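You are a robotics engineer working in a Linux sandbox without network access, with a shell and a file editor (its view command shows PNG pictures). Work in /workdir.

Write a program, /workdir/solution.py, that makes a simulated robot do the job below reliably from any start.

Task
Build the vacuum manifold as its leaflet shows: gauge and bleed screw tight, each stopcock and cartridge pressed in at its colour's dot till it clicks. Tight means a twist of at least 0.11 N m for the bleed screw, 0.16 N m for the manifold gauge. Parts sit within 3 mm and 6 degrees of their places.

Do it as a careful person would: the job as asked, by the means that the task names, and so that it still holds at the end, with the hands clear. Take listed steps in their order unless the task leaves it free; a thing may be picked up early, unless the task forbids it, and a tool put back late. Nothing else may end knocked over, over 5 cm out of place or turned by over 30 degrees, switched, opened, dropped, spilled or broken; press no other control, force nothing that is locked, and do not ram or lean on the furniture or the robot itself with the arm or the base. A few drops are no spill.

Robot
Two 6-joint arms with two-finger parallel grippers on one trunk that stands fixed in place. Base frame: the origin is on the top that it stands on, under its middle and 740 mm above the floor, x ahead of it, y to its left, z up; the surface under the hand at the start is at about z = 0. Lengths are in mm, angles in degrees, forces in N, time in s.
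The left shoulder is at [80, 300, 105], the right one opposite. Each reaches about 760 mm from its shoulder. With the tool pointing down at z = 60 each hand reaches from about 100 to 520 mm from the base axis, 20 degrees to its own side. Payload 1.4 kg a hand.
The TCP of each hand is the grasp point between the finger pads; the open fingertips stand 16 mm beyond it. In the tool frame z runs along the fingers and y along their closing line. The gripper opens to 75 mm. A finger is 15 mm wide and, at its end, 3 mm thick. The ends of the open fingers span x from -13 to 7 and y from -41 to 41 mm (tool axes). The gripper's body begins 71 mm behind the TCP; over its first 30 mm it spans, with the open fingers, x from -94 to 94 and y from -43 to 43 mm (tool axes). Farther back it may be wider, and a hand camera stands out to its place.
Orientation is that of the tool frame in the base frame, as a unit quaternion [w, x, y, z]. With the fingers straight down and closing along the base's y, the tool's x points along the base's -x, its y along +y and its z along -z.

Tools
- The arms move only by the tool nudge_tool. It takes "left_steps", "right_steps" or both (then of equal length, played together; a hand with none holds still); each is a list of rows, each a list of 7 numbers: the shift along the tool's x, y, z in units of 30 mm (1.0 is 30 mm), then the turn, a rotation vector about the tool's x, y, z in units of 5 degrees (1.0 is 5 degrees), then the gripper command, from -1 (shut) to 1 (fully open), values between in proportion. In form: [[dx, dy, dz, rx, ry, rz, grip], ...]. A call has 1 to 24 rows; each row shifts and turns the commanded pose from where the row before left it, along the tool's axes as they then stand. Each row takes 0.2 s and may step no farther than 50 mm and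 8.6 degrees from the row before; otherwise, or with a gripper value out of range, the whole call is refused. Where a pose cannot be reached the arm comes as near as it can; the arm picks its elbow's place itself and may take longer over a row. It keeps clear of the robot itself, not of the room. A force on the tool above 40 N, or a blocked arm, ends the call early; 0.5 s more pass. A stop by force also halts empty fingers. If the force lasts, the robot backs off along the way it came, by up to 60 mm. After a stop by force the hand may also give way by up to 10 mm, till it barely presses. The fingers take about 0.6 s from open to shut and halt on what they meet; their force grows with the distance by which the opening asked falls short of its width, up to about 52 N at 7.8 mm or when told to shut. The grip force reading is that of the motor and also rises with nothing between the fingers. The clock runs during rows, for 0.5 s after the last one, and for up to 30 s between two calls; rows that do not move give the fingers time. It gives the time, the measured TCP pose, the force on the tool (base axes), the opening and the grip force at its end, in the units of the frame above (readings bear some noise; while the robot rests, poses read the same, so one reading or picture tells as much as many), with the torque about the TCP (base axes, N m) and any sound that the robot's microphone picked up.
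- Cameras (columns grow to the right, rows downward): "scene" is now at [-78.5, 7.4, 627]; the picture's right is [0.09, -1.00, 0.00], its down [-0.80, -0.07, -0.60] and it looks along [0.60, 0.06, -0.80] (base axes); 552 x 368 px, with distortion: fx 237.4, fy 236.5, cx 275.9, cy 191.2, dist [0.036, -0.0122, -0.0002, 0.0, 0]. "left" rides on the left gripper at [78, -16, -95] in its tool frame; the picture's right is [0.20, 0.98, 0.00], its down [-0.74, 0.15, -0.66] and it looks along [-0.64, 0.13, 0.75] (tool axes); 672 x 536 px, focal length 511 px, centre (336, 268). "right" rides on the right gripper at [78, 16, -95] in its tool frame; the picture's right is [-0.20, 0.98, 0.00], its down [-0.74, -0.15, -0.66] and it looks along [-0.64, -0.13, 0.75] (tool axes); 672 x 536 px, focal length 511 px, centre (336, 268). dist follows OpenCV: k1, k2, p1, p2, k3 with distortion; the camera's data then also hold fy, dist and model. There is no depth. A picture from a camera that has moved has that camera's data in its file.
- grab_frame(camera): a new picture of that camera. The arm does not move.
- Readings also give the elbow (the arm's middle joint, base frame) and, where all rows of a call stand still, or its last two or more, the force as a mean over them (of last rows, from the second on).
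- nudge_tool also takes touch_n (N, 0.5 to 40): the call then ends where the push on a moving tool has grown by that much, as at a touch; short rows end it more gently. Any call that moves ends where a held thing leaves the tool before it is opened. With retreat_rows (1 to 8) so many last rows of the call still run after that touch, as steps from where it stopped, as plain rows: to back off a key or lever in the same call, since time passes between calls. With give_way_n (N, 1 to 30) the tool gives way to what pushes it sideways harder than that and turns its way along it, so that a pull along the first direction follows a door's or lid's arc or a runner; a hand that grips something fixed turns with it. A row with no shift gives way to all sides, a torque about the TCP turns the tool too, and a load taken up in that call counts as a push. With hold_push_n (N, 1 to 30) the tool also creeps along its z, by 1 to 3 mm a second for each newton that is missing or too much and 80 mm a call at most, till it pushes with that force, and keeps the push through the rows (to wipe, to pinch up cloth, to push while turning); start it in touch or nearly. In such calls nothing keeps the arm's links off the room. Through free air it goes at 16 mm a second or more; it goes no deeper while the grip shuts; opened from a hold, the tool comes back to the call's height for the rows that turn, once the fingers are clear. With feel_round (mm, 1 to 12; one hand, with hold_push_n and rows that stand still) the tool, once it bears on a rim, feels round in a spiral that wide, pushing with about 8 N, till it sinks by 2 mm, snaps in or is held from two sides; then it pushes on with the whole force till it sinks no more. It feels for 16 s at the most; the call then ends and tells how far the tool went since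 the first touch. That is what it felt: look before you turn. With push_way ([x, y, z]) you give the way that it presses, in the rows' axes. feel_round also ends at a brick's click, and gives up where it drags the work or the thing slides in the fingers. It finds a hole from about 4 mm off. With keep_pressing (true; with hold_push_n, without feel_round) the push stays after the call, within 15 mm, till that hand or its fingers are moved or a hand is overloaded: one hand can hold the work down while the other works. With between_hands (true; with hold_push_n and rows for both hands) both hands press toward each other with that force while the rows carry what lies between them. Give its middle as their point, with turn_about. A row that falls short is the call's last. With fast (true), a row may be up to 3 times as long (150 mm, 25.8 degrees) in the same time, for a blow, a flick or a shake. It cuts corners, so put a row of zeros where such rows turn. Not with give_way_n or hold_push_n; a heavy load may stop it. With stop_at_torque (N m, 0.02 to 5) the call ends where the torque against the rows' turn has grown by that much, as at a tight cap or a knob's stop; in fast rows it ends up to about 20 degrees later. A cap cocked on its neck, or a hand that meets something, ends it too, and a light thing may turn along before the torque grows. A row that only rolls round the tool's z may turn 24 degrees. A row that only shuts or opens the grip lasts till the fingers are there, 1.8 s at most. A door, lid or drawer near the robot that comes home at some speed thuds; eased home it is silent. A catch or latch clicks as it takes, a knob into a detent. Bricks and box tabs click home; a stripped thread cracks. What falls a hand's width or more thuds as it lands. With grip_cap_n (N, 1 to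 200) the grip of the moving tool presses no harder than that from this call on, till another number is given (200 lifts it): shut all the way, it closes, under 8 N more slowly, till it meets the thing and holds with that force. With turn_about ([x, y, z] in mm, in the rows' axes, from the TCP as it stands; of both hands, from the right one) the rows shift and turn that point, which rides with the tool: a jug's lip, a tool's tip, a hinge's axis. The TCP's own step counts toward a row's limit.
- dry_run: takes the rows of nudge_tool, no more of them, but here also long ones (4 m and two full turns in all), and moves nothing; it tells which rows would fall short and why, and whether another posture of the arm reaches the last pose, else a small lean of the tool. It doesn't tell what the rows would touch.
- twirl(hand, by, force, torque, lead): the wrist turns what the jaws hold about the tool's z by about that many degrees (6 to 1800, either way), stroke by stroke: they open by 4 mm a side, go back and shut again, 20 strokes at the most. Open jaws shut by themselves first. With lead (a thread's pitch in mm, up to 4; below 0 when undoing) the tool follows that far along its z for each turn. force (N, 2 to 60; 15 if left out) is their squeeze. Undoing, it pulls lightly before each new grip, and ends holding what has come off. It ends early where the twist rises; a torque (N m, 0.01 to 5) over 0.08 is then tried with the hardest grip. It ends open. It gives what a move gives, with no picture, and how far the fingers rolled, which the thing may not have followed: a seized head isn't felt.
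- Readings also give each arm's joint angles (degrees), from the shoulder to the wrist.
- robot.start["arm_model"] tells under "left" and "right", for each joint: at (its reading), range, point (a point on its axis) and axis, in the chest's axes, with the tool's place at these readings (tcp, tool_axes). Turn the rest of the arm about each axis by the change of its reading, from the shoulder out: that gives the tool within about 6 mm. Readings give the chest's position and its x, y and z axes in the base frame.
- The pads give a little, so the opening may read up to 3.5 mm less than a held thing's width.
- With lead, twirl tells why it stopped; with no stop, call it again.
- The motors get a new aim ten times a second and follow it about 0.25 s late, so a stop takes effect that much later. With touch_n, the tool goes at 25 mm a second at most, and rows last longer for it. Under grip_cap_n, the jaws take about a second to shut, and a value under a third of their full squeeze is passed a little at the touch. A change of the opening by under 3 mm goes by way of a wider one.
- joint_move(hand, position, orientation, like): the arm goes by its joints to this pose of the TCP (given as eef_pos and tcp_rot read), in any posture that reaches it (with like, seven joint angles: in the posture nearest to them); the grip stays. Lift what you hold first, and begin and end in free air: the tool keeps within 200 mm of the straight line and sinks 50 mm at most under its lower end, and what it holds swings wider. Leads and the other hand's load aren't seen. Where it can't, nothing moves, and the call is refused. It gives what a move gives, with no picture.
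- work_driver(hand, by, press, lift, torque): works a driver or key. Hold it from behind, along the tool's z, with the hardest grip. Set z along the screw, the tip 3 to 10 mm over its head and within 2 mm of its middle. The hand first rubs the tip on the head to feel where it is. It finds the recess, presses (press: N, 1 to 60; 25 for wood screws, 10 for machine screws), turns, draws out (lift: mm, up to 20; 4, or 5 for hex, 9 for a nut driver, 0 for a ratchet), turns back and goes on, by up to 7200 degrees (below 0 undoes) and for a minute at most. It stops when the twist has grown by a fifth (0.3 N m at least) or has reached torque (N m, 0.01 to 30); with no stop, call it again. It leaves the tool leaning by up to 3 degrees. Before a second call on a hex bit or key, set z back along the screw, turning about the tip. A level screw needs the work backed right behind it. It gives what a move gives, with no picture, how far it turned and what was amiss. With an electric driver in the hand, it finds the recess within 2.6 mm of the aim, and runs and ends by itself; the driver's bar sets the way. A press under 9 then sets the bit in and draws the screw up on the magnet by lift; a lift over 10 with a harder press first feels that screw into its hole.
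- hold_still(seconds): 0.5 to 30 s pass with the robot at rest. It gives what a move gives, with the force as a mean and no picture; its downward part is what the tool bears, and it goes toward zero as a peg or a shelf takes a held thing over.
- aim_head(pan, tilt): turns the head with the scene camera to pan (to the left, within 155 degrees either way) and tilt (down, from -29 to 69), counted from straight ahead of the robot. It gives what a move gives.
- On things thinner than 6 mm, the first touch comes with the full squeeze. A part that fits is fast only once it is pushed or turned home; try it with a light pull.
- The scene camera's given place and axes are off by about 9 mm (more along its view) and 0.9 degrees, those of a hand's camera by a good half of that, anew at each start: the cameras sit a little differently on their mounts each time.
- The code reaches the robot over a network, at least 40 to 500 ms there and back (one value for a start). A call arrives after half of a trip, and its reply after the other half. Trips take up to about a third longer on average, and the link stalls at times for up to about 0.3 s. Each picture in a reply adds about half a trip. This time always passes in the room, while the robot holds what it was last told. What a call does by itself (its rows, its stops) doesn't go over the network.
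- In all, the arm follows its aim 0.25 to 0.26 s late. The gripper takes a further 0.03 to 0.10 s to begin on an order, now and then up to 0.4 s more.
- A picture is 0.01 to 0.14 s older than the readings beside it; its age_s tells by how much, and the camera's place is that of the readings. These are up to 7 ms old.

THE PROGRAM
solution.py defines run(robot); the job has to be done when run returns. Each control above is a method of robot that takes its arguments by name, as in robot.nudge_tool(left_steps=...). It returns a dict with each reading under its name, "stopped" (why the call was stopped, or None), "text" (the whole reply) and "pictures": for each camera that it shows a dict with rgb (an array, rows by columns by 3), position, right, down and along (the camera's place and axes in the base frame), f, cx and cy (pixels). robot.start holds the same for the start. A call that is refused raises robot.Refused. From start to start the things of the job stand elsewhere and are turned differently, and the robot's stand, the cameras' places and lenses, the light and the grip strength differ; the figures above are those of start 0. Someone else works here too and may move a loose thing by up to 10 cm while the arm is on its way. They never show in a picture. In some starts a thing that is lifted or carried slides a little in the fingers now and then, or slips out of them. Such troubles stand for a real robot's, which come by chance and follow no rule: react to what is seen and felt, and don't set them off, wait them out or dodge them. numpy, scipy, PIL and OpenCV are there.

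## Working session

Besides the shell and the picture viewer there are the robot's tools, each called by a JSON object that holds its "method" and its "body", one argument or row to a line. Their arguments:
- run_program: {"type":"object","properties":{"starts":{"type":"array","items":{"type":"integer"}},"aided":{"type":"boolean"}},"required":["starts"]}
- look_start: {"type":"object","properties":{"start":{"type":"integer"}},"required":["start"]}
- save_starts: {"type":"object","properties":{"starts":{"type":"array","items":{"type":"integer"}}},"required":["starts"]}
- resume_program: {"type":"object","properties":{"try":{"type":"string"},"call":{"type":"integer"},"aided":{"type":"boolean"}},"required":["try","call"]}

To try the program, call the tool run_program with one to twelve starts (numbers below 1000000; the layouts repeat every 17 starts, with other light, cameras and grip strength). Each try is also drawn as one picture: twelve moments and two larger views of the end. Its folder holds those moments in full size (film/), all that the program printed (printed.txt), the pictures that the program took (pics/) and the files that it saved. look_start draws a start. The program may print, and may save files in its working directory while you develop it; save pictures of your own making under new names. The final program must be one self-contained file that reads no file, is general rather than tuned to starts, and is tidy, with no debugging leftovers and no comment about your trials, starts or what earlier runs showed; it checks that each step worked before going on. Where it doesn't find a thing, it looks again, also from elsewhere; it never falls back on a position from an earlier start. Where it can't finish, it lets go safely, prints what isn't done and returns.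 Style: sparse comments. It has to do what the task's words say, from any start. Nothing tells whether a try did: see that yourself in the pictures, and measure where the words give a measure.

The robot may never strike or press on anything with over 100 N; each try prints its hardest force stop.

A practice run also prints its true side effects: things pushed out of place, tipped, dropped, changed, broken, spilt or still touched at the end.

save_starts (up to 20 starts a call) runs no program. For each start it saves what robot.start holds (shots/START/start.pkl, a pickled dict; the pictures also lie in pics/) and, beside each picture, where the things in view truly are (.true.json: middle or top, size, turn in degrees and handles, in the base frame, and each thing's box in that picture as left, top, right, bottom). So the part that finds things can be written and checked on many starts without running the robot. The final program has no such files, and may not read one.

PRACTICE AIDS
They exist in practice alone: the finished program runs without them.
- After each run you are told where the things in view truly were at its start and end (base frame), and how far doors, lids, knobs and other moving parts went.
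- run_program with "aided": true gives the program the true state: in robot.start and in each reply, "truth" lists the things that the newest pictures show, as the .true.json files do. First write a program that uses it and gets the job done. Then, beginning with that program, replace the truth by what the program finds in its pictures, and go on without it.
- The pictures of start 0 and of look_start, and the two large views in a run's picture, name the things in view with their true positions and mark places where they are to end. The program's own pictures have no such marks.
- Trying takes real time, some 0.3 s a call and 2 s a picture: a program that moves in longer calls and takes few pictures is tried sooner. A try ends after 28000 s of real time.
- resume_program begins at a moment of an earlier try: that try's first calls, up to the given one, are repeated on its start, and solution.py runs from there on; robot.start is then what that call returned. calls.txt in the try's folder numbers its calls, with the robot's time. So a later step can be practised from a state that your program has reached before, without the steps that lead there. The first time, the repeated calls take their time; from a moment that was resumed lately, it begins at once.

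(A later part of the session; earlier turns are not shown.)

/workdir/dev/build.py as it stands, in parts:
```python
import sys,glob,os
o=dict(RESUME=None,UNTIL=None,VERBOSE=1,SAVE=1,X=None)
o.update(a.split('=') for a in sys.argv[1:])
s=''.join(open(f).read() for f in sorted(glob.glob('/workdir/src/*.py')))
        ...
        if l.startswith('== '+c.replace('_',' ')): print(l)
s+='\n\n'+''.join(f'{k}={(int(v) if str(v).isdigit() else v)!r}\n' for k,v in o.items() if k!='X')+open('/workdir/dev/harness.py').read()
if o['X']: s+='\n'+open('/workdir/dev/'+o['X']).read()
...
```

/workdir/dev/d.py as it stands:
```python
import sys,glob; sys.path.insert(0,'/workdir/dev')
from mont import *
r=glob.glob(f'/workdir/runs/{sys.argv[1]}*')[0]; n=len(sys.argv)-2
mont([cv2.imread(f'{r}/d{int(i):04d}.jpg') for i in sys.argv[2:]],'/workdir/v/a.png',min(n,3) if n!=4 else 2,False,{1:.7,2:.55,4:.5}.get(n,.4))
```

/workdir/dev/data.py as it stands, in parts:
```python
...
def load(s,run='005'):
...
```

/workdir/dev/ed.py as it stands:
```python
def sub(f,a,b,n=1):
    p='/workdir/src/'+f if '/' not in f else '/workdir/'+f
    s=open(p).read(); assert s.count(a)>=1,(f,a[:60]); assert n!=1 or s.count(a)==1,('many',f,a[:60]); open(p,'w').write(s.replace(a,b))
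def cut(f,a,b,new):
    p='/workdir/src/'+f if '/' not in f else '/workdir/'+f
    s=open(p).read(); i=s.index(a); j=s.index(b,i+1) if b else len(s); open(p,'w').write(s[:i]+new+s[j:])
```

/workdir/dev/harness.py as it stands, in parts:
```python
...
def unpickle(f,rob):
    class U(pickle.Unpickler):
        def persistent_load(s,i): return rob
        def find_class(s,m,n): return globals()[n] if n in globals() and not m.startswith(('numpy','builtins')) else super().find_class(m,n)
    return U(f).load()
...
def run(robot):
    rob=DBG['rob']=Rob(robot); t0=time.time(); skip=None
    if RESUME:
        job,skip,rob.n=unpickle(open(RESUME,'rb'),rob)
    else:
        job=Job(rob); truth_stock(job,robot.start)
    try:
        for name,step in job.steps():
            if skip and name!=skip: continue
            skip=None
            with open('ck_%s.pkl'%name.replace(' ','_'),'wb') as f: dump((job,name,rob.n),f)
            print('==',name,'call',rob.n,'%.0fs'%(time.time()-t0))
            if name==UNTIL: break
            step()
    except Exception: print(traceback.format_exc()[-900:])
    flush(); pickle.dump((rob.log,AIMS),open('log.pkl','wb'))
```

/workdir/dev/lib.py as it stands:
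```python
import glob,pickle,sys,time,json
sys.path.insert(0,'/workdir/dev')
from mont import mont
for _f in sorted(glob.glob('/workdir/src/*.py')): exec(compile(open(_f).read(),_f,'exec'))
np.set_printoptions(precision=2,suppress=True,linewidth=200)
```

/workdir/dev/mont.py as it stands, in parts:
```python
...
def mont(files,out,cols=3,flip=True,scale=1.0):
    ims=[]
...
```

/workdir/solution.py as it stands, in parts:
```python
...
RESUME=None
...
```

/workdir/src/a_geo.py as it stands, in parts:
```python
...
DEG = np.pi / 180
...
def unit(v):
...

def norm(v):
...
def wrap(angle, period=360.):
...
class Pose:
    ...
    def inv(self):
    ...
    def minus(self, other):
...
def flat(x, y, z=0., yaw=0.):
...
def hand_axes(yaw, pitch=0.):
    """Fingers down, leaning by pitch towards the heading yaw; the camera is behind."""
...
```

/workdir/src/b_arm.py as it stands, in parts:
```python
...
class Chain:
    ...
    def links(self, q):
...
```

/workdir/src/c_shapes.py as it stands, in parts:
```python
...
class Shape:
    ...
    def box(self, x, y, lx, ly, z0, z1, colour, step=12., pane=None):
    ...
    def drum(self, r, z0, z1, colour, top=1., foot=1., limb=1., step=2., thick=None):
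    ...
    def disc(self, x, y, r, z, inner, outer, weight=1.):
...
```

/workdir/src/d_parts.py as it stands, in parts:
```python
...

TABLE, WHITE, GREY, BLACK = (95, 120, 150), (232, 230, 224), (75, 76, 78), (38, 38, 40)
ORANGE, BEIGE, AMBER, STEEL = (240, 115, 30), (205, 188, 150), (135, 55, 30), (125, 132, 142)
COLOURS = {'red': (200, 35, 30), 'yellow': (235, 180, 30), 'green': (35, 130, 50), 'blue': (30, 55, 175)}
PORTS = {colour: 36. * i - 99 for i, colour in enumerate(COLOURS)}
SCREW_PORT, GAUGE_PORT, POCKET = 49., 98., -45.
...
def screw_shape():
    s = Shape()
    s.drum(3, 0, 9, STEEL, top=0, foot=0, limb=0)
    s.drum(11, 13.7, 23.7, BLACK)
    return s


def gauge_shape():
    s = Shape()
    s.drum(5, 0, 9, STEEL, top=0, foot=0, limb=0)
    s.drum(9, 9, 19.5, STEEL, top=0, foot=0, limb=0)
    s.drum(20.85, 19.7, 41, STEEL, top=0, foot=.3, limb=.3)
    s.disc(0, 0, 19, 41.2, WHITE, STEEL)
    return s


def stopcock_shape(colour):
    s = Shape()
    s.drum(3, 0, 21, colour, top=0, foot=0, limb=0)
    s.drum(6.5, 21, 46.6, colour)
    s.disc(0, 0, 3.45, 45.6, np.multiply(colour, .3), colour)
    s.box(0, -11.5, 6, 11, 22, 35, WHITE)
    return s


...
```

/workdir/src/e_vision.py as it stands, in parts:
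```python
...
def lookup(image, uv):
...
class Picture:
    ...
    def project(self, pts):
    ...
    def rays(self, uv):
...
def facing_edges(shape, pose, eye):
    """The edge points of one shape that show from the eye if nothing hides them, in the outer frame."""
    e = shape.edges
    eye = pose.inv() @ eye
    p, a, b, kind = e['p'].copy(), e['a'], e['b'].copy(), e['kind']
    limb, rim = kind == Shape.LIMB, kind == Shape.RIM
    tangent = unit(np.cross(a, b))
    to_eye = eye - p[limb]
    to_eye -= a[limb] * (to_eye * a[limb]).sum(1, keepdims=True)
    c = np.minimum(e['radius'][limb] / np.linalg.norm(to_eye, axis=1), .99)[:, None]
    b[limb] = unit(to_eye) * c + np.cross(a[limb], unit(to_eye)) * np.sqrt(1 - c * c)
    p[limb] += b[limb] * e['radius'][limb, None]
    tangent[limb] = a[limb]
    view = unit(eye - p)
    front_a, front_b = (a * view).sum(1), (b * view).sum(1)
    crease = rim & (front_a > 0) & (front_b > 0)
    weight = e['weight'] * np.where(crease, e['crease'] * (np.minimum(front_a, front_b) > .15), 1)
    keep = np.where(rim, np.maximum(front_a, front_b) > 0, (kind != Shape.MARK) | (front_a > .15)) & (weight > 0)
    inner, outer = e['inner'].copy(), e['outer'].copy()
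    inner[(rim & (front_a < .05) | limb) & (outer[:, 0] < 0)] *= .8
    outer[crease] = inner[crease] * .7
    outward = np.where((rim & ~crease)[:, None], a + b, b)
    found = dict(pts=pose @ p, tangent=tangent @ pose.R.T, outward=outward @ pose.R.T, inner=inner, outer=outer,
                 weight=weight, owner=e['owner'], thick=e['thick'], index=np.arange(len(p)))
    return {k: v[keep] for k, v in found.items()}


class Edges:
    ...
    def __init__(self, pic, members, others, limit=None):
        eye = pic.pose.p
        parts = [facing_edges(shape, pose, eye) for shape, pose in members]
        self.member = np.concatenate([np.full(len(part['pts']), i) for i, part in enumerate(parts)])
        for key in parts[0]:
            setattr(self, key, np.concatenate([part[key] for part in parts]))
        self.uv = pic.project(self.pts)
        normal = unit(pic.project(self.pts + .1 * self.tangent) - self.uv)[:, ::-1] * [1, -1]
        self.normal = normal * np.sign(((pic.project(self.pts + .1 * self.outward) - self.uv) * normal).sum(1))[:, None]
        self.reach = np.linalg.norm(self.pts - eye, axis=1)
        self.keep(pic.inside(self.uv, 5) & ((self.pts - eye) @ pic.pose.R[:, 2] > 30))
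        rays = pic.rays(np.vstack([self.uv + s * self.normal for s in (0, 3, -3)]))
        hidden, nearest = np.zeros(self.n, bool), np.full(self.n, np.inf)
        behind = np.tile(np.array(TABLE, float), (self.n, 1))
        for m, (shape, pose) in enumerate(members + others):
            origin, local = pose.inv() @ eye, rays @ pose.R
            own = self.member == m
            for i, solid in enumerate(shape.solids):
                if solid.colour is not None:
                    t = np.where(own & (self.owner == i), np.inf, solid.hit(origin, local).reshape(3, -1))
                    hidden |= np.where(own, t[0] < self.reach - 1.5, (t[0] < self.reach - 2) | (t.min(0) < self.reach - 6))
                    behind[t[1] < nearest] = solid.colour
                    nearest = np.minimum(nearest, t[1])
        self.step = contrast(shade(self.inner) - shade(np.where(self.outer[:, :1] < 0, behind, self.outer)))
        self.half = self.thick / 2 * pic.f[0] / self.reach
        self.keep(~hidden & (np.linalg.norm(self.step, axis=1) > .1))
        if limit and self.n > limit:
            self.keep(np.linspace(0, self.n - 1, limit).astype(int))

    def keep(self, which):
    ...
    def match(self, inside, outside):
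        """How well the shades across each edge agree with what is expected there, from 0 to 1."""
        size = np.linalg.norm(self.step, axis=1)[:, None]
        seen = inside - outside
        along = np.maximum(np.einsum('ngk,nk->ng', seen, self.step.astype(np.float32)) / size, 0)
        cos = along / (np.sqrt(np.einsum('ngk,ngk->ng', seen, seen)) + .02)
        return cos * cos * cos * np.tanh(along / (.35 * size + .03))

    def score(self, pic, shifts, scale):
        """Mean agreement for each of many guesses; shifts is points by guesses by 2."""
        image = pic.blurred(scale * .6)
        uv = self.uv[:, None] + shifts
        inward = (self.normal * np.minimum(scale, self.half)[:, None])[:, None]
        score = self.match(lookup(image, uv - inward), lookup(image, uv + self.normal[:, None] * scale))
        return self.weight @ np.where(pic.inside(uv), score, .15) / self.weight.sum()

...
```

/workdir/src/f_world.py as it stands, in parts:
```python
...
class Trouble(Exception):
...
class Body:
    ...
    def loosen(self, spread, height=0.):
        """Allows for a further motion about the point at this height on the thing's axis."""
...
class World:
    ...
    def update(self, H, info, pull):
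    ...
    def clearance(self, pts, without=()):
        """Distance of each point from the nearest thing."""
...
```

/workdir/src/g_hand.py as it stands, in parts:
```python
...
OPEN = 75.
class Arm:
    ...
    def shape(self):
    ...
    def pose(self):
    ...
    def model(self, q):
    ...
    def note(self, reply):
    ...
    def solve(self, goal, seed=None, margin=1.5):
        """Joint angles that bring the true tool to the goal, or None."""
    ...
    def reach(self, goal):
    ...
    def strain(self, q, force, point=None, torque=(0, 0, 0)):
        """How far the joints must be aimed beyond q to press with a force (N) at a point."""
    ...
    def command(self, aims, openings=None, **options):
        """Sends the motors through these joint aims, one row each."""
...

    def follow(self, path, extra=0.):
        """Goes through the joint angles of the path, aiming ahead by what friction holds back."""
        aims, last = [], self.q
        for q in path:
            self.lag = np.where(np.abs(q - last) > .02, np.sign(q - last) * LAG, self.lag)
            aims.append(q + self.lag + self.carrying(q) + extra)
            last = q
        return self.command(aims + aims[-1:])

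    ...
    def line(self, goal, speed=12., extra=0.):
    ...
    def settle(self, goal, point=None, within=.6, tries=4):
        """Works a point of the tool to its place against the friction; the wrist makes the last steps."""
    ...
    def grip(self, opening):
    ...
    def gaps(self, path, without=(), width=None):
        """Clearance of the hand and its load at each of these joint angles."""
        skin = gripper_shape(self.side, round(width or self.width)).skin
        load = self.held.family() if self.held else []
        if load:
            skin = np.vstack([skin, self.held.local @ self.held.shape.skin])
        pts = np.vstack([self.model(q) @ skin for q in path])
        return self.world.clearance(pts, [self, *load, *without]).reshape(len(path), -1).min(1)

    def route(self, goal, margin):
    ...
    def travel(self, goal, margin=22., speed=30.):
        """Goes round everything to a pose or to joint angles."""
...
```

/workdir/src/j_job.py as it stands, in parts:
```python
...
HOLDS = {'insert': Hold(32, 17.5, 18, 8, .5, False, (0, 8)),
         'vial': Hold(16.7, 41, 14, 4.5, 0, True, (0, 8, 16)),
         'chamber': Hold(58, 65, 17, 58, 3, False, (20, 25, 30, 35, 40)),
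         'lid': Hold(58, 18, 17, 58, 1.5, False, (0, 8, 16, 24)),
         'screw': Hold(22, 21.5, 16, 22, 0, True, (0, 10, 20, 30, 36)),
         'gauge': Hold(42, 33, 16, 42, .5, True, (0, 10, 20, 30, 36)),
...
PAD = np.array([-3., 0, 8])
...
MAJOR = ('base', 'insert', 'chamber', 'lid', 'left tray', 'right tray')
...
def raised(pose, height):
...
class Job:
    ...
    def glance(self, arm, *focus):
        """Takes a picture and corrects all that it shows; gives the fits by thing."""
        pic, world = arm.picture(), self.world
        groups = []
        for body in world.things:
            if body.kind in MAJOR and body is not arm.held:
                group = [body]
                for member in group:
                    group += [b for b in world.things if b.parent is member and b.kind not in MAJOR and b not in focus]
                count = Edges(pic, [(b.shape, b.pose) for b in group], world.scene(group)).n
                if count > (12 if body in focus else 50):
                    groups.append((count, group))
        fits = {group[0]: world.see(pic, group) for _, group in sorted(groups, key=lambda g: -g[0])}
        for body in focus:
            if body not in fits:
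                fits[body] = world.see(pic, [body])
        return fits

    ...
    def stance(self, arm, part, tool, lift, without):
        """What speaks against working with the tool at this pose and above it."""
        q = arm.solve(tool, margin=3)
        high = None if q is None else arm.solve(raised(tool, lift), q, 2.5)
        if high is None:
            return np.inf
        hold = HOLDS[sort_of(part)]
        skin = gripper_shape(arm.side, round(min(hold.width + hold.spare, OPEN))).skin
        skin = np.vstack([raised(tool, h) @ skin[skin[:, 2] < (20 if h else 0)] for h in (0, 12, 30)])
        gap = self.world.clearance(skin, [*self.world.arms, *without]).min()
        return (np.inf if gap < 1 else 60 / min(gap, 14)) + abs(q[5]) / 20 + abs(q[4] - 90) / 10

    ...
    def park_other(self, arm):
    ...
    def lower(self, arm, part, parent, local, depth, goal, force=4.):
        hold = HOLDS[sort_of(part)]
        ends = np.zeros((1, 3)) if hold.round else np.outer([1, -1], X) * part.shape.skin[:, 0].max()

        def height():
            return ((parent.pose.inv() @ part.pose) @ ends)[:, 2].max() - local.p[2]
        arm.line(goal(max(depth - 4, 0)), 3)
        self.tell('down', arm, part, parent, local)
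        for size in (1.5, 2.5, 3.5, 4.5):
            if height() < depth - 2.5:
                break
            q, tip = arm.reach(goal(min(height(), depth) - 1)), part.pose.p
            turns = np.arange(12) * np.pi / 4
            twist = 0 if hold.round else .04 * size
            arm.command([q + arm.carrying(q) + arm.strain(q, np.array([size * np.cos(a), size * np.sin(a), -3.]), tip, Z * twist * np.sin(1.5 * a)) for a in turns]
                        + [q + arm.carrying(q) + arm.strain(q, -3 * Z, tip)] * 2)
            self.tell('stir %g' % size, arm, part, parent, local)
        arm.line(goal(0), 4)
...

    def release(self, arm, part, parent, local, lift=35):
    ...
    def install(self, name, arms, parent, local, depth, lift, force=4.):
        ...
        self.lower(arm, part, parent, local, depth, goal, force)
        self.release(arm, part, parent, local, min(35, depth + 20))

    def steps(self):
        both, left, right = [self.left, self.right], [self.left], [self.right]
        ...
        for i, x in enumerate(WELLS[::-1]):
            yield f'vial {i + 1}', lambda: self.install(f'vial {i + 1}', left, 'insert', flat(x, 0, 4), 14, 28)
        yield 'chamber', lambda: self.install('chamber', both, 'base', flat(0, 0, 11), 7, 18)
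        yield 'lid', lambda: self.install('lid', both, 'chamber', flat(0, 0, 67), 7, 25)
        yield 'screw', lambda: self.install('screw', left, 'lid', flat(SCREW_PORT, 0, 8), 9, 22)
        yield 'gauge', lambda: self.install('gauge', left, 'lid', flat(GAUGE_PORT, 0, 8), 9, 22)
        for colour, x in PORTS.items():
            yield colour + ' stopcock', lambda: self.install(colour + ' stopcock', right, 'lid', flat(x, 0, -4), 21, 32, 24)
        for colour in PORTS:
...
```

View /workdir/v/a.png

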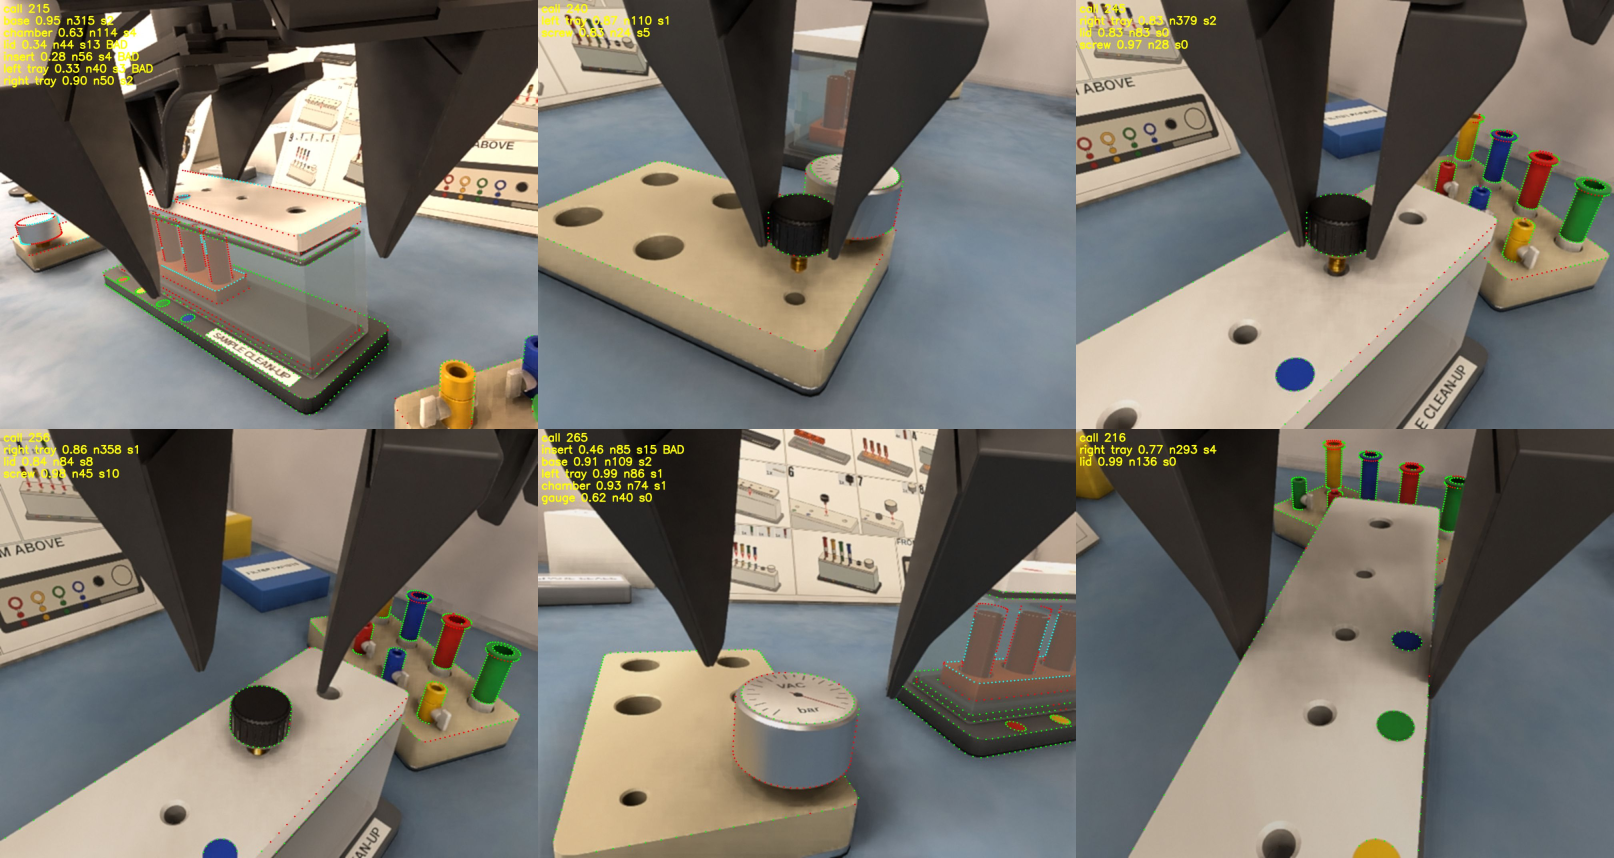

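```bash
cd /workdir && python - <<'E'
import sys; sys.path.insert(0,'/workdir/dev')
from ed import *
sub('g_hand.py','''        pts = np.vstack([self.model(q) @ skin for q in path])
        return self.world.clearance(pts, [self, *load, *without]).reshape(len(path), -1).min(1)
''','''        pts = np.array([self.model(q) @ skin for q in path])
        gaps = self.world.clearance(pts.reshape(-1, 3), [self, *load, *without]).reshape(len(path), -1).min(1)
        return np.minimum(gaps, [self.own_gap(q, skin) for q in path])

    def own_gap(self, q, skin):
        """Clearance of points of the tool from the arm's own foot and upper arm."""
        frames = self.chain.links(q)
        pts = frames[-1] @ (self.chain.tool @ skin)
        foot, shoulder, elbow = (f @ p for f, p in zip(frames, self.chain.points[:3]))
        gaps = []
        for a, b in ((foot * [1, 1, 0], shoulder), (shoulder, elbow)):
            along = np.clip((pts - a) @ (b - a) / norm(b - a) ** 2, 0, 1)
            gaps.append(np.linalg.norm(pts - a - along[:, None] * (b - a), axis=1).min())
        return min(gaps) - 58
''')
sub('j_job.py',"""        skin = np.vstack([raised(tool, h)""","""        own = min(arm.own_gap(q, skin), arm.own_gap(high, skin))
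        skin = np.vstack([raised(tool, h)""")
sub('j_job.py',"gap = self.world.clearance(skin, [*self.world.arms, *without]).min()","gap = min(own / 2, self.world.clearance(skin, [*self.world.arms, *without]).min())")
sub('j_job.py',"flat(x, 0, 4), 14, 28)","flat(x, 0, 0), 18, 28)")
sub('j_job.py',"    def steps(self):",'''    def tighten(self, name, torque):
        arm, part = self.right, self.named[name]
        hold = HOLDS[name]
        self.park_other(arm)
        way = part.pose.p - arm.chain.points[0]
        heading = np.arctan2(way[1], way[0]) / DEG

        def goal(lift=0, pitch=0):
            return Pose(part.pose @ [0, 0, hold.height + 7 + lift], hand_axes(heading, pitch))
        arm.opening = min(hold.width + 24, OPEN)
        arm.travel(goal(32, 14))
        self.glance(arm, part)
        arm.line(goal(), 6)
        arm.settle(goal(), within=.7)
        self.glance(arm, part)
        arm.settle(goal(), within=.7)
        for i in range(4):
            before = arm.pose
            reply = self.robot.twirl(hand=arm.side, by=720, force=15, torque=torque, lead=1.5)
            arm.note(reply)
            arm.aim = arm.q.copy()
            part.loosen([.5, .5, 3, 1, 1, 0])
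            self.glance(arm, part)
            print('  twirled', arm.pose.minus(before), part.local.p, arm.q, arm.width)
            if 'twist' in reply['text']:
                break
        arm.grip(min(hold.width + 24, OPEN))
        arm.line(goal(32, 14))

    def steps(self):''')
sub('j_job.py',"        yield 'gauge', lambda","        yield 'tighten screw', lambda: self.tighten('screw', .15)\n        yield 'gauge', lambda")
sub('j_job.py',"        for colour, x in PORTS.items():\n            yield colour + ' stop","        yield 'tighten gauge', lambda: self.tighten('gauge', .2)\n        for colour, x in PORTS.items():\n            yield colour + ' stop")
sub('dev/harness.py',"        job,skip,rob.n=unpickle(open(RESUME,'rb'),rob)\n","        job,skip,rob.n=unpickle(open(RESUME,'rb'),rob); skip=FROM or skip\n")
sub('dev/build.py',"RESUME=None,","RESUME=None,FROM=None,")
E
python dev/build.py RESUME=007:gauge FROM="tighten screw" UNTIL="yellow stopcock"
```

```text
== gauge call 256 757s
```

{"method": "resume_program", "body": {
  "try": "007_start0",
  "call": 256,
  "aided": true
}}

```text
start 0: the program ran to its end; ended at 813 s after 96 calls; force stops 0; side effects: none; picture: runs/008_start0/film.png
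truly, at the start (base frame, mm): manifold base middle [305.0, -50.0, 9.0], turned -85.0 degrees; vial insert middle [210.0, -82.0, 9.0], turned -96.0 degrees; amber vial middle [286.0, 241.0, 32.0], turned -87.0 degrees; amber vial middle [289.0, 189.0, 32.0], turned -87.0 degrees; amber vial middle [334.0, 244.0, 32.0], turned -87.0 degrees; amber vial middle [336.0, 192.0, 32.0], turned -87.0 degrees; manifold chamber middle [515.0, 83.0, 37.0], turned -86.0 degrees; manifold lid middle [428.0, 7.0, 9.0], turned -89.0 degrees; bleed screw middle [222.0, 238.0, 26.0], turned -87.0 degrees; manifold gauge middle [225.0, 186.0, 33.0], turned -87.0 degrees; red stopcock middle [375.0, -288.0, 31.0], turned -114.0 degrees; yellow stopcock middle [295.0, -251.0, 31.0], turned -114.0 degrees; green stopcock middle [415.0, -306.0, 31.0], turned -114.0 degrees; blue stopcock middle [335.0, -270.0, 31.0], turned -114.0 degrees; red cartridge middle [319.0, -315.0, 40.0], turned -114.0 degrees; yellow cartridge middle [399.0, -351.0, 40.0], turned -114.0 degrees
truly, at the end (base frame, mm): manifold base middle [309.0, -49.0, 9.0], turned -91.0 degrees; vial insert middle [309.0, -4.0, 20.0], turned -91.0 degrees; manifold chamber middle [309.0, -48.0, 48.0], turned -91.0 degrees; manifold lid middle [285.0, -48.0, 87.0], turned -92.0 degrees; bleed screw middle [284.0, -97.0, 102.0], turned -167.0 degrees; manifold gauge middle [325.0, -137.0, 92.0], turned -111.0 degrees; red stopcock middle [297.0, 23.0, 101.0], turned -23.0 degrees; yellow stopcock middle [295.0, -251.0, 31.0], turned -114.0 degrees; green stopcock middle [415.0, -306.0, 31.0], turned -114.0 degrees; blue stopcock middle [335.0, -270.0, 31.0], turned -114.0 degrees; red cartridge middle [319.0, -315.0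, 40.0], turned -114.0 degrees; yellow cartridge middle [399.0, -351.0, 40.0], turned -114.0 degrees; green cartridge middle [279.0, -297.0, 40.0], turned -114.0 degrees; blue cartridge middle [359.0, -333.0, 40.0], turned -114.0 degrees; vial stand middle [279.0, 215.0, 11.0], turned -87.0 degrees; spacer tube middle [345.0, 405.0, 19.0], turned -90.0 degrees
d: 0.0
   [308 twirl] strokes: 0
   [308 twirl] stopped: the jaws are shut, and hold nothing
   pic 309 lid 0.06 n7 s16 BAD; base 0.09 n14 s5 BAD; gauge 0.20 n9 s7 BAD
  twirled [-6.6 -3.6  1.4 -1.5  1.7  0.1] [98.  0.  8.] [30.6 17.  85.2 82.  89.4  0.5] 0.0
   [310 twirl] fingers rolled: 0.0
   [310 twirl] strokes: 0
   [310 twirl] stopped: the jaws are shut, and hold nothing
   pic 311 lid 0.05 n8 s16 BAD; base 0.06 n10 s2 BAD; gauge 0.23 n11 s5 BAD
  twirled [ 0.1  0.1 -0.  -0.   0.   0. ] [98.  0.  8.] [30.6 17.  85.1 82.  89.4  0.5] 0.0
   [312 twirl] fingers rolled: 0.0
   [312 twirl] strokes: 0
   [312 twirl] stopped: the jaws are shut, and hold nothing
   pic 313 lid 0.03 n5 s10 BAD; base 0.09 n12 s3 BAD; gauge 0.20 n9 s6 BAD
  twirled [ 0.1  0.1  0.1 -0.   0.   0. ] [98.  0.  8.] [30.6 17.  85.1 82.  89.4  0.5] 0.0
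   [314 twirl] fingers rolled: 0.0
   [314 twirl] strokes: 0
   [314 twirl] stopped: the jaws are shut, and hold nothing
   pic 315 lid 0.03 n4 s9 BAD; base 0.10 n13 s4 BAD; gauge 0.25 n12 s4 BAD
  twirled [ 0.1  0.2 -0.   0.  -0.1  0. ] [98.  0.  8.] [30.7 17.  85.1 81.9 89.5  0.6] 0.0
== red stopcock call 317 433s
plan red stopcock right cost 19 (0, 20, 150, 0)
  before grip [-0.2 -0.4 -0.3 -0.1 -0.2 -0.1]
  grip 12.6 52.4
   pic 327 red stopcock 0.22 n6 s0 BAD
  in hand [-0.2  0.1 -0.4 -0.1 -0.1 -0.1] seen change [ 0.  0.  0.  0. -0.  0.] 12.6
   pic 330 lid 0.00 n0 s4 BAD; red stopcock 0.41 n11 s1 BAD
   pic 332 lid 0.09 n5 s5 BAD; red stopcock 0.41 n11 s0 BAD
  hover [-1.2  1.1 26.7  0.4  0.5  0. ] F [0.7, -0.4, 5.0] 12.6 
  down [-2.6  2.4 26.3  1.   1.3 -0.1] F [1.9, 0.8, 5.2] 12.6 
  stir 1.5 [-2.9  3.2 26.4  1.1  1.2  0.1] F [0.0, -0.7, 3.5] 12.6 
  stir 2.5 [-7.4  6.1 26.3  1.5  1.9  0.2] F [0.0, 0.6, 3.9] 12.6 
  stir 3.5 [-10.   11.3  23.9   2.5   2.    0. ] F [0.4, -0.3, 2.2] 12.6 
  stir 4.5 [-7.7  0.7 20.1 -0.3  1.5  0.5] F [-0.5, 0.7, 2.8] 12.6 
  home [-8.3  2.1 19.4  1.2  3.2  0.2] F [0.4, 0.2, 6.7] 12.6 
  pressed 4 [-5.7  0.1 19.8 -0.   1.5  0.3] F [0.0, -0.3, 3.2] 12.6 
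  pressed 8 [-4.9  0.  19.5 -0.1  1.2  0.2] F [0.0, 0.0, 8.2] 12.6 
  pressed 12 [-4.7 -0.6 18.7 -0.2  0.9  0.3] F [-0.8, 0.5, 10.7] 12.6 
  pressed 16 [-3.2 -0.7 18.  -0.4  0.6  0.2] F [-0.6, 1.1, 15.3] 12.6 
  pressed 20 [-2.7 -1.2 16.8 -0.3  0.4  0.2] F [1.3, 0.6, 19.6] 12.6 
  pressed 24 [-1.4 -1.7 14.9 -0.5  0.2  0.2] F [0.7, 0.8, 22.1] 12.6 
   pic 352 red stopcock 0.06 n3 s25 BAD
  left at [0. 0. 0. 0. 0. 0.]
== yellow stopcock call 352 639s
```

```bash
cd /workdir; grep -v -e '^   pic' -e 'before grip' runs/008*/printed.txt | cut -c1-330 | head -40
```

```text
== tighten screw call 256 0s
   [265 twirl] fingers rolled: 720.0
   [265 twirl] strokes: 6
  twirled [-1.3 -0.4 -8.9 -0.5 -0.3 -3. ] [48.6  0.3 11.2] [38.  21.6 81.9 78.2 89.7  3.5] 74.7
   [267 twirl] fingers rolled: 107.0
   [267 twirl] strokes: 4
   [267 twirl] stopped: the twist at the wrist rose to the torque asked for
  twirled [ 1.5 -0.3 -3.5 -0.4  0.7 58.6] [48.4 -0.2 11.1] [ 44.1  18.   87.6  76.2  89.6 -49.3] 74.6
   [270 nudge_tool] stopped in row 17 (right hand): the held thing left the tool; the commanded pose is now the measured one
== gauge call 270 231s
plan gauge left cost 23 (-60, 30, 90, 0)
  grip 40.9 52.2
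  in hand [-0.1 -1.1 -0.9 -2.  -0.1 -0.5] seen change [-0.7  0.1  0.4 -0.2 -1.4 -0. ] 40.9
  hover [ 0.3  0.6 14.1  0.1 -0.3 -0. ] F [-1.8, 1.8, 0.9] 40.9 
  down [ 1.7  1.1 14.8  0.4 -1.4  0.1] F [1.2, -1.2, 1.6] 40.9 
  stir 1.5 [ 0.8  2.  13.9  0.6 -0.8  0.2] F [-0.2, 1.5, 1.3] 40.9 
  stir 2.5 [-10.8   2.    0.9   0.2   2.6   0.4] F [1.9, -2.1, 0.5] 40.9 
  home [-1.8  1.4 -0.   0.1  0.6  0.1] F [1.8, -2.1, 1.1] 40.9 
  pressed 4 [-2.   1.  -1.4  0.   0.6  0. ] F [1.1, -0.2, 4.9] 40.9 
  left at [0. 0. 0. 0. 0. 0.]
== tighten gauge call 300 361s
   [308 twirl] fingers rolled: 0.0
   [308 twirl] strokes: 0
   [308 twirl] stopped: the jaws are shut, and hold nothing
  twirled [-6.6 -3.6  1.4 -1.5  1.7  0.1] [98.  0.  8.] [30.6 17.  85.2 82.  89.4  0.5] 0.0
   [310 twirl] fingers rolled: 0.0
   [310 twirl] strokes: 0
   [310 twirl] stopped: the jaws are shut, and hold nothing
  twirled [ 0.1  0.1 -0.  -0.   0.   0. ] [98.  0.  8.] [30.6 17.  85.1 82.  89.4  0.5] 0.0
   [312 twirl] fingers rolled: 0.0
   [312 twirl] strokes: 0
   [312 twirl] stopped: the jaws are shut, and hold nothing
  twirled [ 0.1  0.1  0.1 -0.   0.   0. ] [98.  0.  8.] [30.6 17.  85.1 82.  89.4  0.5] 0.0
   [314 twirl] fingers rolled: 0.0
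   [314 twirl] strokes: 0
   [314 twirl] stopped: the jaws are shut, and hold nothing
  twirled [ 0.1  0.2 -0.   0.  -0.1  0. ] [98.  0.  8.] [30.7 17.  85.1 81.9 89.5  0.6] 0.0
== red stopcock call 317 433s
plan red stopcock right cost 19 (0, 20, 150, 0)
  grip 12.6 52.4
```

```bash
cd /workdir && ls runs/008_start0/d0*.jpg | sed 's#runs/008_start0/d0##;s#.jpg##' | tr '\n' ' '; python dev/d.py 008 $(ls runs/008_start0/d0*.jpg | sed 's#runs/008_start0/d##;s#.jpg##' | awk '$1>263 && $1<290' | head -9); grep -A12 "== tighten screw" runs/008*/printed.txt | head -3; sed -n 1,20p runs/008_start0/calls.txt
```

```text
261 263 266 268 275 277 279 282 285 287 300 305 307 309 311 313 315 320 322 324 327 330 332 352 == tighten screw call 256 0s
   [265 twirl] fingers rolled: 720.0
   [265 twirl] strokes: 6
1 1.0 s grab_frame
2 4.5 s nudge_tool
3 5.5 s joint_move
4 5.6 s grab_frame
5 10.4 s nudge_tool
6 11.3 s joint_move
7 11.5 s grab_frame
8 15.5 s nudge_tool
9 16.5 s joint_move
10 16.6 s grab_frame
11 21.6 s nudge_tool
12 22.4 s joint_move
13 22.7 s grab_frame
14 28.3 s nudge_tool
15 29.1 s joint_move
16 29.4 s grab_frame
17 33.8 s nudge_tool
18 34.7 s joint_move
19 34.9 s grab_frame
20 38.3 s nudge_tool
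```

View /workdir/v/a.png

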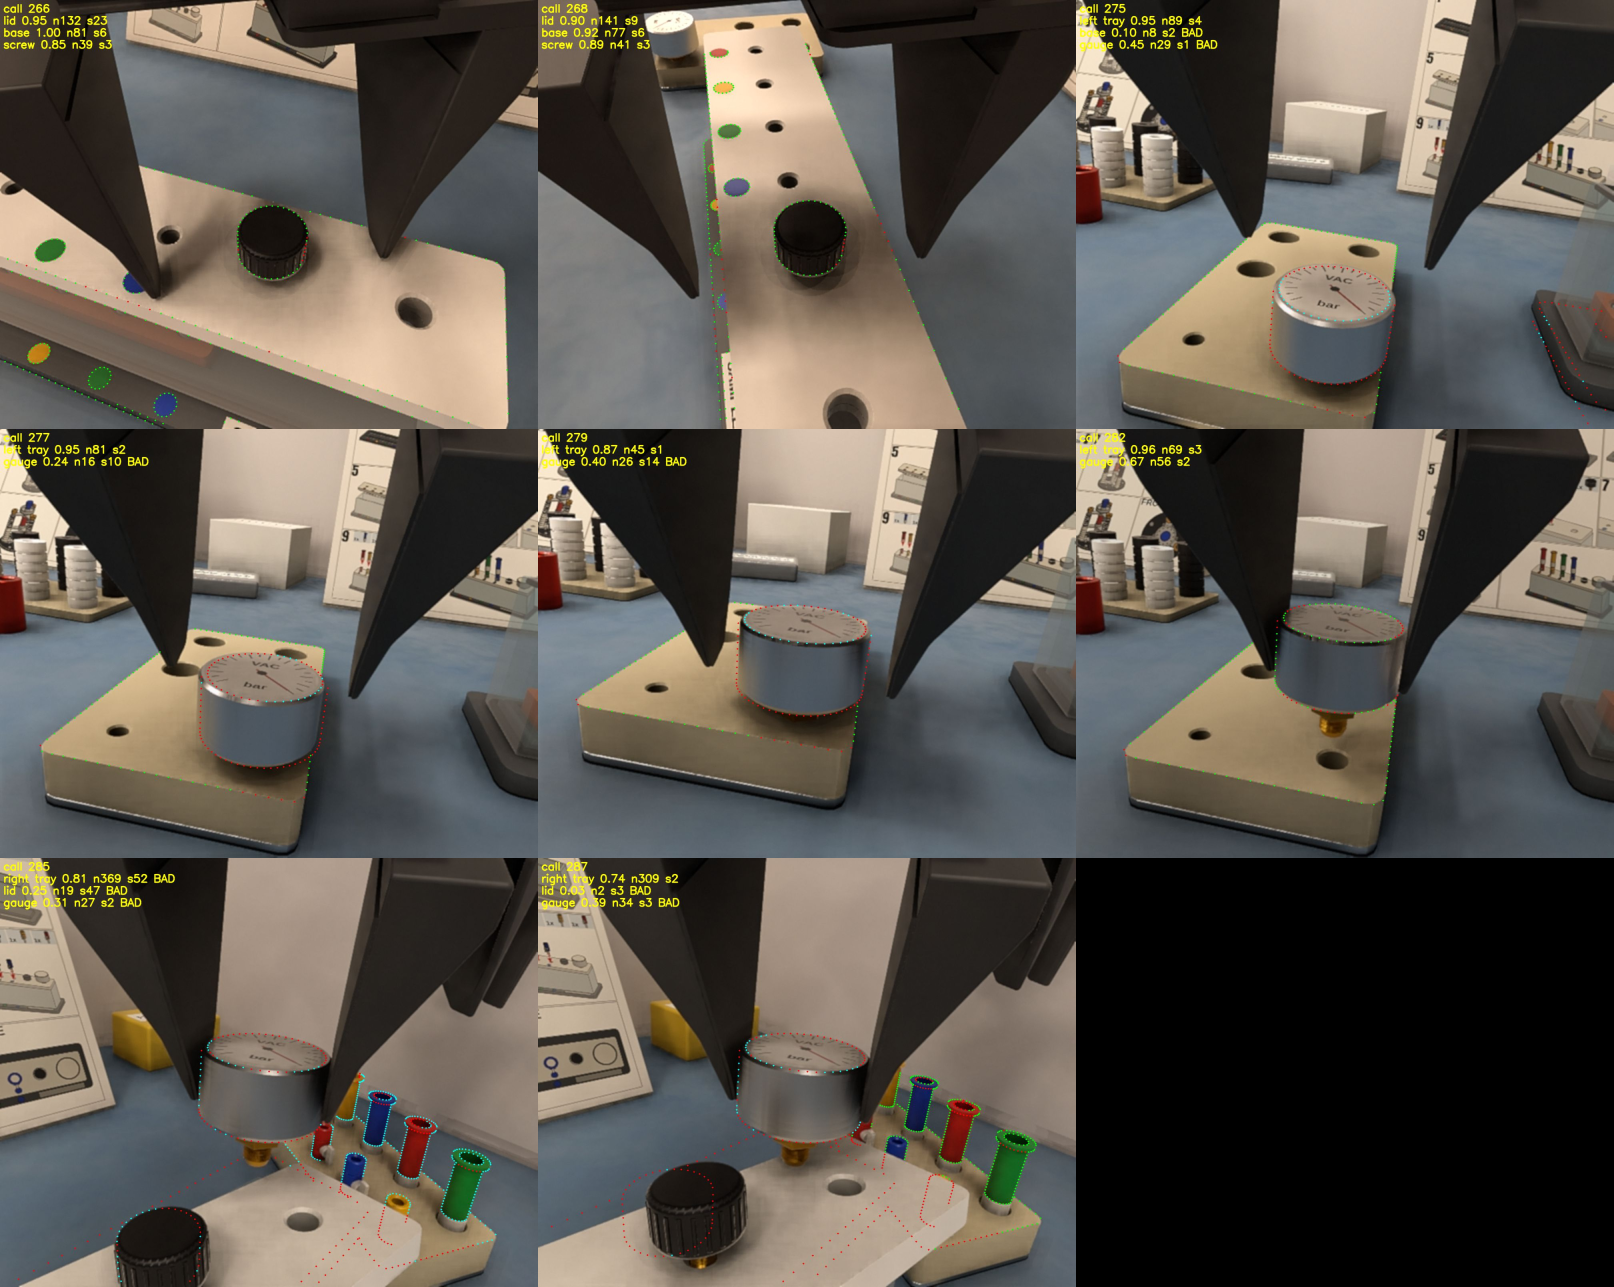

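```bash
cd /workdir && cat >> dev/lib.py <<'E'
def loadw(run,n):
    r=glob.glob(f'/workdir/runs/{run}*')[0]
    class U(pickle.Unpickler):
        def persistent_load(s,i): return None
        def find_class(s,m,k): return globals()[k] if k in globals() and not m.startswith(('numpy','builtins')) else super().find_class(m,k)
    w,d=U(open(f'{r}/w{int(n):04d}.pkl','rb')).load()
    pic=Picture.__new__(Picture); pic.__dict__.update(d); pic.rgb=cv2.imdecode(d['rgb'],1).astype(np.float32)
    return w,pic
def named(w,n): return [b for b in w.things if b.name==n][0]
def side_view(pic,pose,half=22,z0=-6,z1=50,k=9):
    """rectify onto the plane through the axis facing the camera"""
    e=unit((pose.inv()@pic.pose.p)*[1,1,0]); t=np.cross(Z,e)
    xs,zs=np.meshgrid(np.arange(-half,half,1/k),np.arange(z1,z0,-1/k))
    a=lookup(pic.rgb,pic.project(pose@(xs[...,None]*t+zs[...,None]*Z)))
    a=(255*(a/255)**.7).astype(np.uint8)[:,:,::-1].copy()
    for z in range(-5,z1,5):
        y=int((z1-z)*k); cv2.line(a,(0,y),(14,y),(0,255,0),1); cv2.putText(a,str(z),(16,y+4),0,.4,(0,255,255))
    for x in range(-20,21,5): cv2.line(a,(int((x+half)*k),a.shape[0]-10),(int((x+half)*k),a.shape[0]),(0,255,0),1)
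    return a
E
cat > dev/u9.py <<'E'
exec(open('dev/lib.py').read())
ims=[]
for r,n,k in [('007',240,'screw'),('008',282,'gauge'),('008',327,'red stopcock'),('008',330,'red stopcock')]:
    w,pic=loadw(r,n); ims.append(side_view(pic,named(w,k).pose))
mont(ims,'v/a.png',4,False)
E
python dev/u9.py; sed -n 264,268p runs/008_start0/calls.txt
```

```text
264 495.5 s nudge_tool
265 570.1 s twirl
266 570.4 s grab_frame
267 634.0 s twirl
268 634.3 s grab_frame
```

View /workdir/v/a.png

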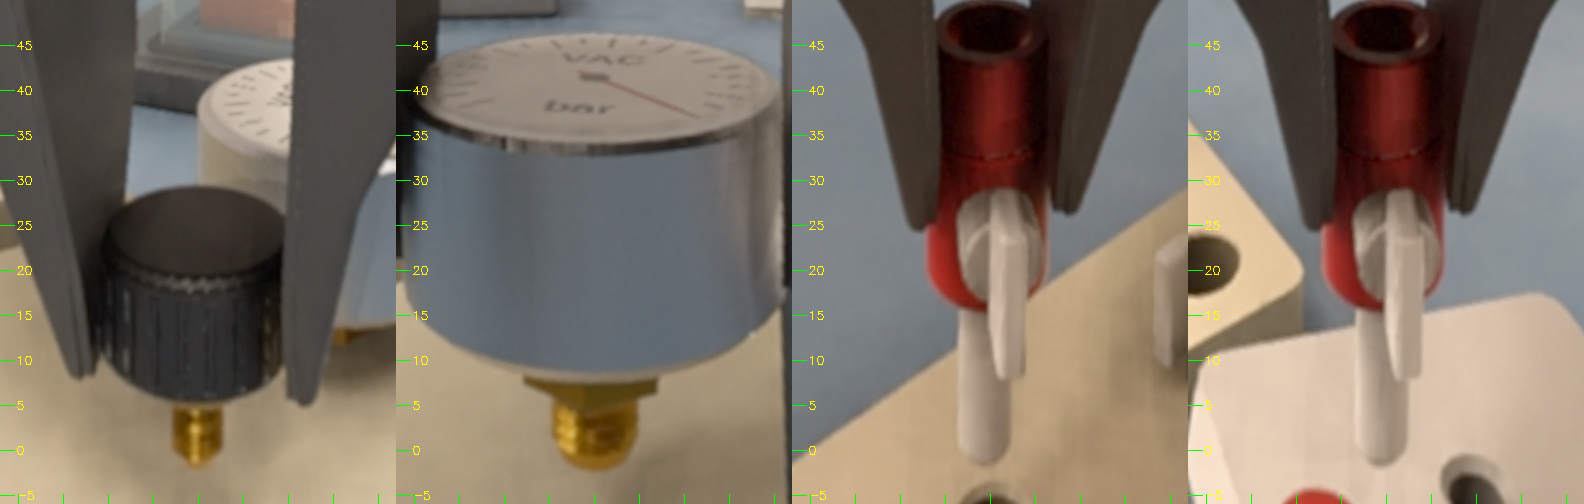

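```bash
cd /workdir && python - <<'E'
import sys; sys.path.insert(0,'/workdir/dev')
from ed import *
# vision: backgrounds and polarity-free edges
sub('e_vision.py',"        behind = np.tile(np.array(TABLE, float), (self.n, 1))\n","""        ground = eye - rays[self.n:2 * self.n] * eye[2] / np.minimum(rays[self.n:2 * self.n, 2:], -1e-3)
        behind = np.where((ground[:, :1] < 600) & (np.abs(ground[:, 1:2]) < 560), TABLE, WALL).astype(float)
""")
sub('e_vision.py',"        self.keep(~hidden & (np.linalg.norm(self.step, axis=1) > .1))","        self.shiny = (self.inner[:, 2] == STEEL[2]) | (self.outer[:, 2] == STEEL[2])\n        self.keep(~hidden & (self.shiny | (np.linalg.norm(self.step, axis=1) > .13)))")
sub('e_vision.py',"inner[(rim & (front_a < .05) | limb) & (outer[:, 0] < 0)] *= .8","inner[(rim & (front_a < .05) | limb) & (outer[:, 0] < 0) & (inner[:, 2] != STEEL[2])] *= .8")
cut('e_vision.py',"        size = np.linalg.norm(self.step, axis=1)[:, None]","    def score(",'''        size = np.linalg.norm(self.step, axis=1)[:, None] + 1e-6
        seen = inside - outside
        strength = np.sqrt(np.einsum('ngk,ngk->ng', seen, seen))
        along = np.maximum(np.einsum('ngk,nk->ng', seen, self.step.astype(np.float32)) / size, 0)
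        cos = along / (strength + .02)
        return np.where(self.shiny[:, None], .8 * np.tanh((strength / .12) ** 2), cos * cos * cos * np.tanh(along / (.3 * size + .03)))

''')
sub('d_parts.py',"TABLE, WHITE, GREY, BLACK = (95, 120, 150), (232, 230, 224), (75, 76, 78), (38, 38, 40)\n","TABLE, WALL, WHITE, GREY, BLACK = (95, 120, 150), (195, 188, 176), (232, 230, 224), (75, 76, 78), (38, 38, 40)\n")
sub('d_parts.py',"ORANGE, BEIGE, AMBER, STEEL = (240, 115, 30), (205, 188, 150), (135, 55, 30), (125, 132, 142)","ORANGE, BEIGE, AMBER, BRASS, STEEL = (240, 115, 30), (205, 188, 150), (135, 55, 30), (140, 95, 25), (125, 132, 142)")
sub('d_parts.py',"    s.drum(3, 0, 9, STEEL, top=0, foot=0, limb=0)\n    s.drum(11, 13.7, 23.7, BLACK)","    s.drum(2.75, 1.2, 9, BRASS, top=0, foot=0, step=1)\n    s.drum(11, 13.7, 23.7, BLACK)")
sub('d_parts.py',"    s.drum(5, 0, 9, STEEL, top=0, foot=0, limb=0)\n    s.drum(9, 9, 19.5, STEEL, top=0, foot=0, limb=0)\n    s.drum(20.85, 19.7, 41, STEEL, top=0, foot=.3, limb=.3)\n    s.disc(0, 0, 19, 41.2, WHITE, STEEL)",
"    s.drum(4.75, 1.5, 9, BRASS, top=0, foot=0, step=1)\n    s.drum(7.5, 9, 18, BRASS, top=0, foot=0, limb=0)\n    s.drum(20.9, 19.5, 40.2, STEEL, top=0, foot=.4, limb=1)\n    s.disc(0, 0, 19, 41.3, WHITE, STEEL, .6)")
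sub('d_parts.py',"s.drum(3, 0, 21, colour, top=0, foot=0, limb=0)","s.drum(2.9, 1.5, 21, WHITE, top=0, foot=0, limb=.5)")
sub('d_parts.py',"s.box(0, -11.5, 6, 11, 22, 35, WHITE)","s.box(0, -1, 8, 17, 25, 33, WHITE)\n    s.box(0, -13, 3.5, 9, 21.5, 36.5, WHITE)")
sub('j_job.py',"            if body.kind in MAJOR and body is not arm.held:","            covered = body.kind == 'insert' and self.named['chamber'].parent is not None\n            if body.kind in MAJOR and body is not arm.held and not covered:")
cut('j_job.py',"    def tighten(","    def steps(",'''    def sweep(self, part):
        """The arm, pitch and headings that turn a standing screw the farthest in one stroke."""
        hold, best = HOLDS[part.kind], (0,)
        for arm, pitch in itertools.product(self.world.arms, (0, 8, 16, 24, 32)):
            way = part.pose.p - arm.chain.points[0]
            headings = np.arctan2(way[1], way[0]) / DEG + np.arange(90, -91, -15)
            fine = [self.stance(arm, part, self.wrench(part, h, pitch), 5, [part]) < np.inf for h in headings]
            for ok, run in itertools.groupby(zip(fine, headings), lambda pair: pair[0]):
                span = [h for _, h in run][:11]
                if ok and len(span) - pitch / 4 > best[0] and len(span) > 3:
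                    best = len(span) - pitch / 4, arm, pitch, span
        if not best[0]:
            raise Trouble(f'no way to turn the {part.name}')
        return best[1:]

    @staticmethod
    def wrench(part, heading, pitch):
        lid = part.parent.pose
        R = hand_axes(heading, pitch)
        return Pose(lid @ [*part.local.p[:2], 29 if part.kind == 'screw' else 43] - R @ PAD, R)

    def tighten(self, name, torque):
        part, hold = self.named[name], HOLDS[name]
        arm, pitch, headings = self.sweep(part)
        print('  sweep', arm.side, pitch, headings[0], headings[-1])
        self.park_other(arm)
        middle = headings[len(headings) // 2]
        wide = hold.width + 11
        arm.opening = wide + 8
        arm.travel(raised(self.wrench(part, middle, max(pitch, 14)), 32))
        self.glance(arm, part)
        arm.line(self.wrench(part, middle, pitch), 6)
        at = middle

        def swing(to, **options):
            count = int(abs(to - at) / 8) + 1
            path = [arm.q]
            for h in np.linspace(at, to, count + 1)[1:]:
                path.append(arm.solve(self.wrench(part, h, pitch), path[-1], .5))
            arm.follow(path[1:], **options)
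            return to + wrap(arm.pose.minus(self.wrench(part, to, pitch))[5])
        for stroke in range(24):
            at = swing(headings[0])
            part.loosen([.3, .3, 1, .5, .5, 0])
            self.glance(arm, part)
            arm.settle(self.wrench(part, at, pitch), PAD, 1.2, 2)
            arm.grip(hold.width - 3)
            w = arm.width, arm.reply[arm.side + '_gripper_force']
            at = swing(headings[-1], stop_at_torque=.1)
            print('  stroke', stroke, w, part.local.p, 'left %.1f' % (at - headings[-1]), 'lag', (arm.aim - arm.q) * 10, arm.reply[arm.side + '_wrist_torque'], arm.pose.minus(self.wrench(part, at, pitch)))
            stopped = arm.reply['stopped']
            arm.grip(wide)
            if stopped:
                break
        at = swing(headings[0])
        arm.settle(self.wrench(part, at, pitch), PAD, 1., 2)
        arm.grip(0)
        for i in range(25):
            q0 = arm.q
            at = at + wrap(arm.pose.minus(self.wrench(part, at, pitch))[5])
            lead = min(torque, .1 + .05 * i)
            arm.command([arm.reach(self.wrench(part, at, pitch)) + arm.strain(arm.q, np.zeros(3), None, -Z * (lead + .06))] * 2)
            print('  twist %.2f' % lead, 'at %.1f' % at, 'lag6 %.2f' % (arm.aim - arm.q)[5], arm.reply[arm.side + '_wrist_torque'], arm.width, [w for w in ('click', 'crack') if w in arm.heard])
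            if lead == torque and abs(arm.q[5] - q0[5]) < .25:
                break
        arm.command([arm.q])
        arm.grip(wide + 8)
        part.loosen([.3, .3, 1, .5, .5, 0])
        arm.line(raised(self.wrench(part, at, max(pitch, 14)), 32))
        self.glance(arm, part)
        print('  end', part.local.p, self.named['base'].pose.yaw)

''')
sub('g_hand.py',"def follow(self, path, extra=0.):","def follow(self, path, extra=0., **options):")
sub('g_hand.py',"return self.command(aims + aims[-1:])","return self.command(aims + aims[-1:], **options)")
sub('j_job.py',"self.tighten('screw', .15)","self.tighten('screw', .25)")
sub('j_job.py',"self.tighten('gauge', .2)","self.tighten('gauge', .3)")
sub('j_job.py',"flat(GAUGE_PORT, 0, 8), 9, 22)","flat(GAUGE_PORT, 0, 13.5), 3.5, 22)")
sub('j_job.py',"flat(SCREW_PORT, 0, 8), 9, 22)","flat(SCREW_PORT, 0, 13.5), 3.5, 22)")
sub('j_job.py',"arm.line(goal(max(depth - 4, 0)), 3)","arm.line(goal(max(depth - 4, -1)), 3)")
sub('j_job.py',"if height() < depth - 2.5:","if height() < depth - 2.3:")
sub('j_job.py',"self.release(arm, part, parent, local, min(35, depth + 20))","self.release(arm, part, parent, local, 30)")
E
cat > dev/xa.py <<'E'
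_steps=Job.steps
def steps_(s):
    for n,f in _steps(s):
        if n.split()[0] in('yellow','green','blue'): continue
        yield n,f
    yield 'over gauge', lambda: s.tighten('gauge',1.)
    yield 'over screw', lambda: s.tighten('screw',.8)
Job.steps=steps_
E
python dev/build.py RESUME=007:gauge FROM="tighten screw" X=xa.py
```

```text
== gauge call 256 757s
```

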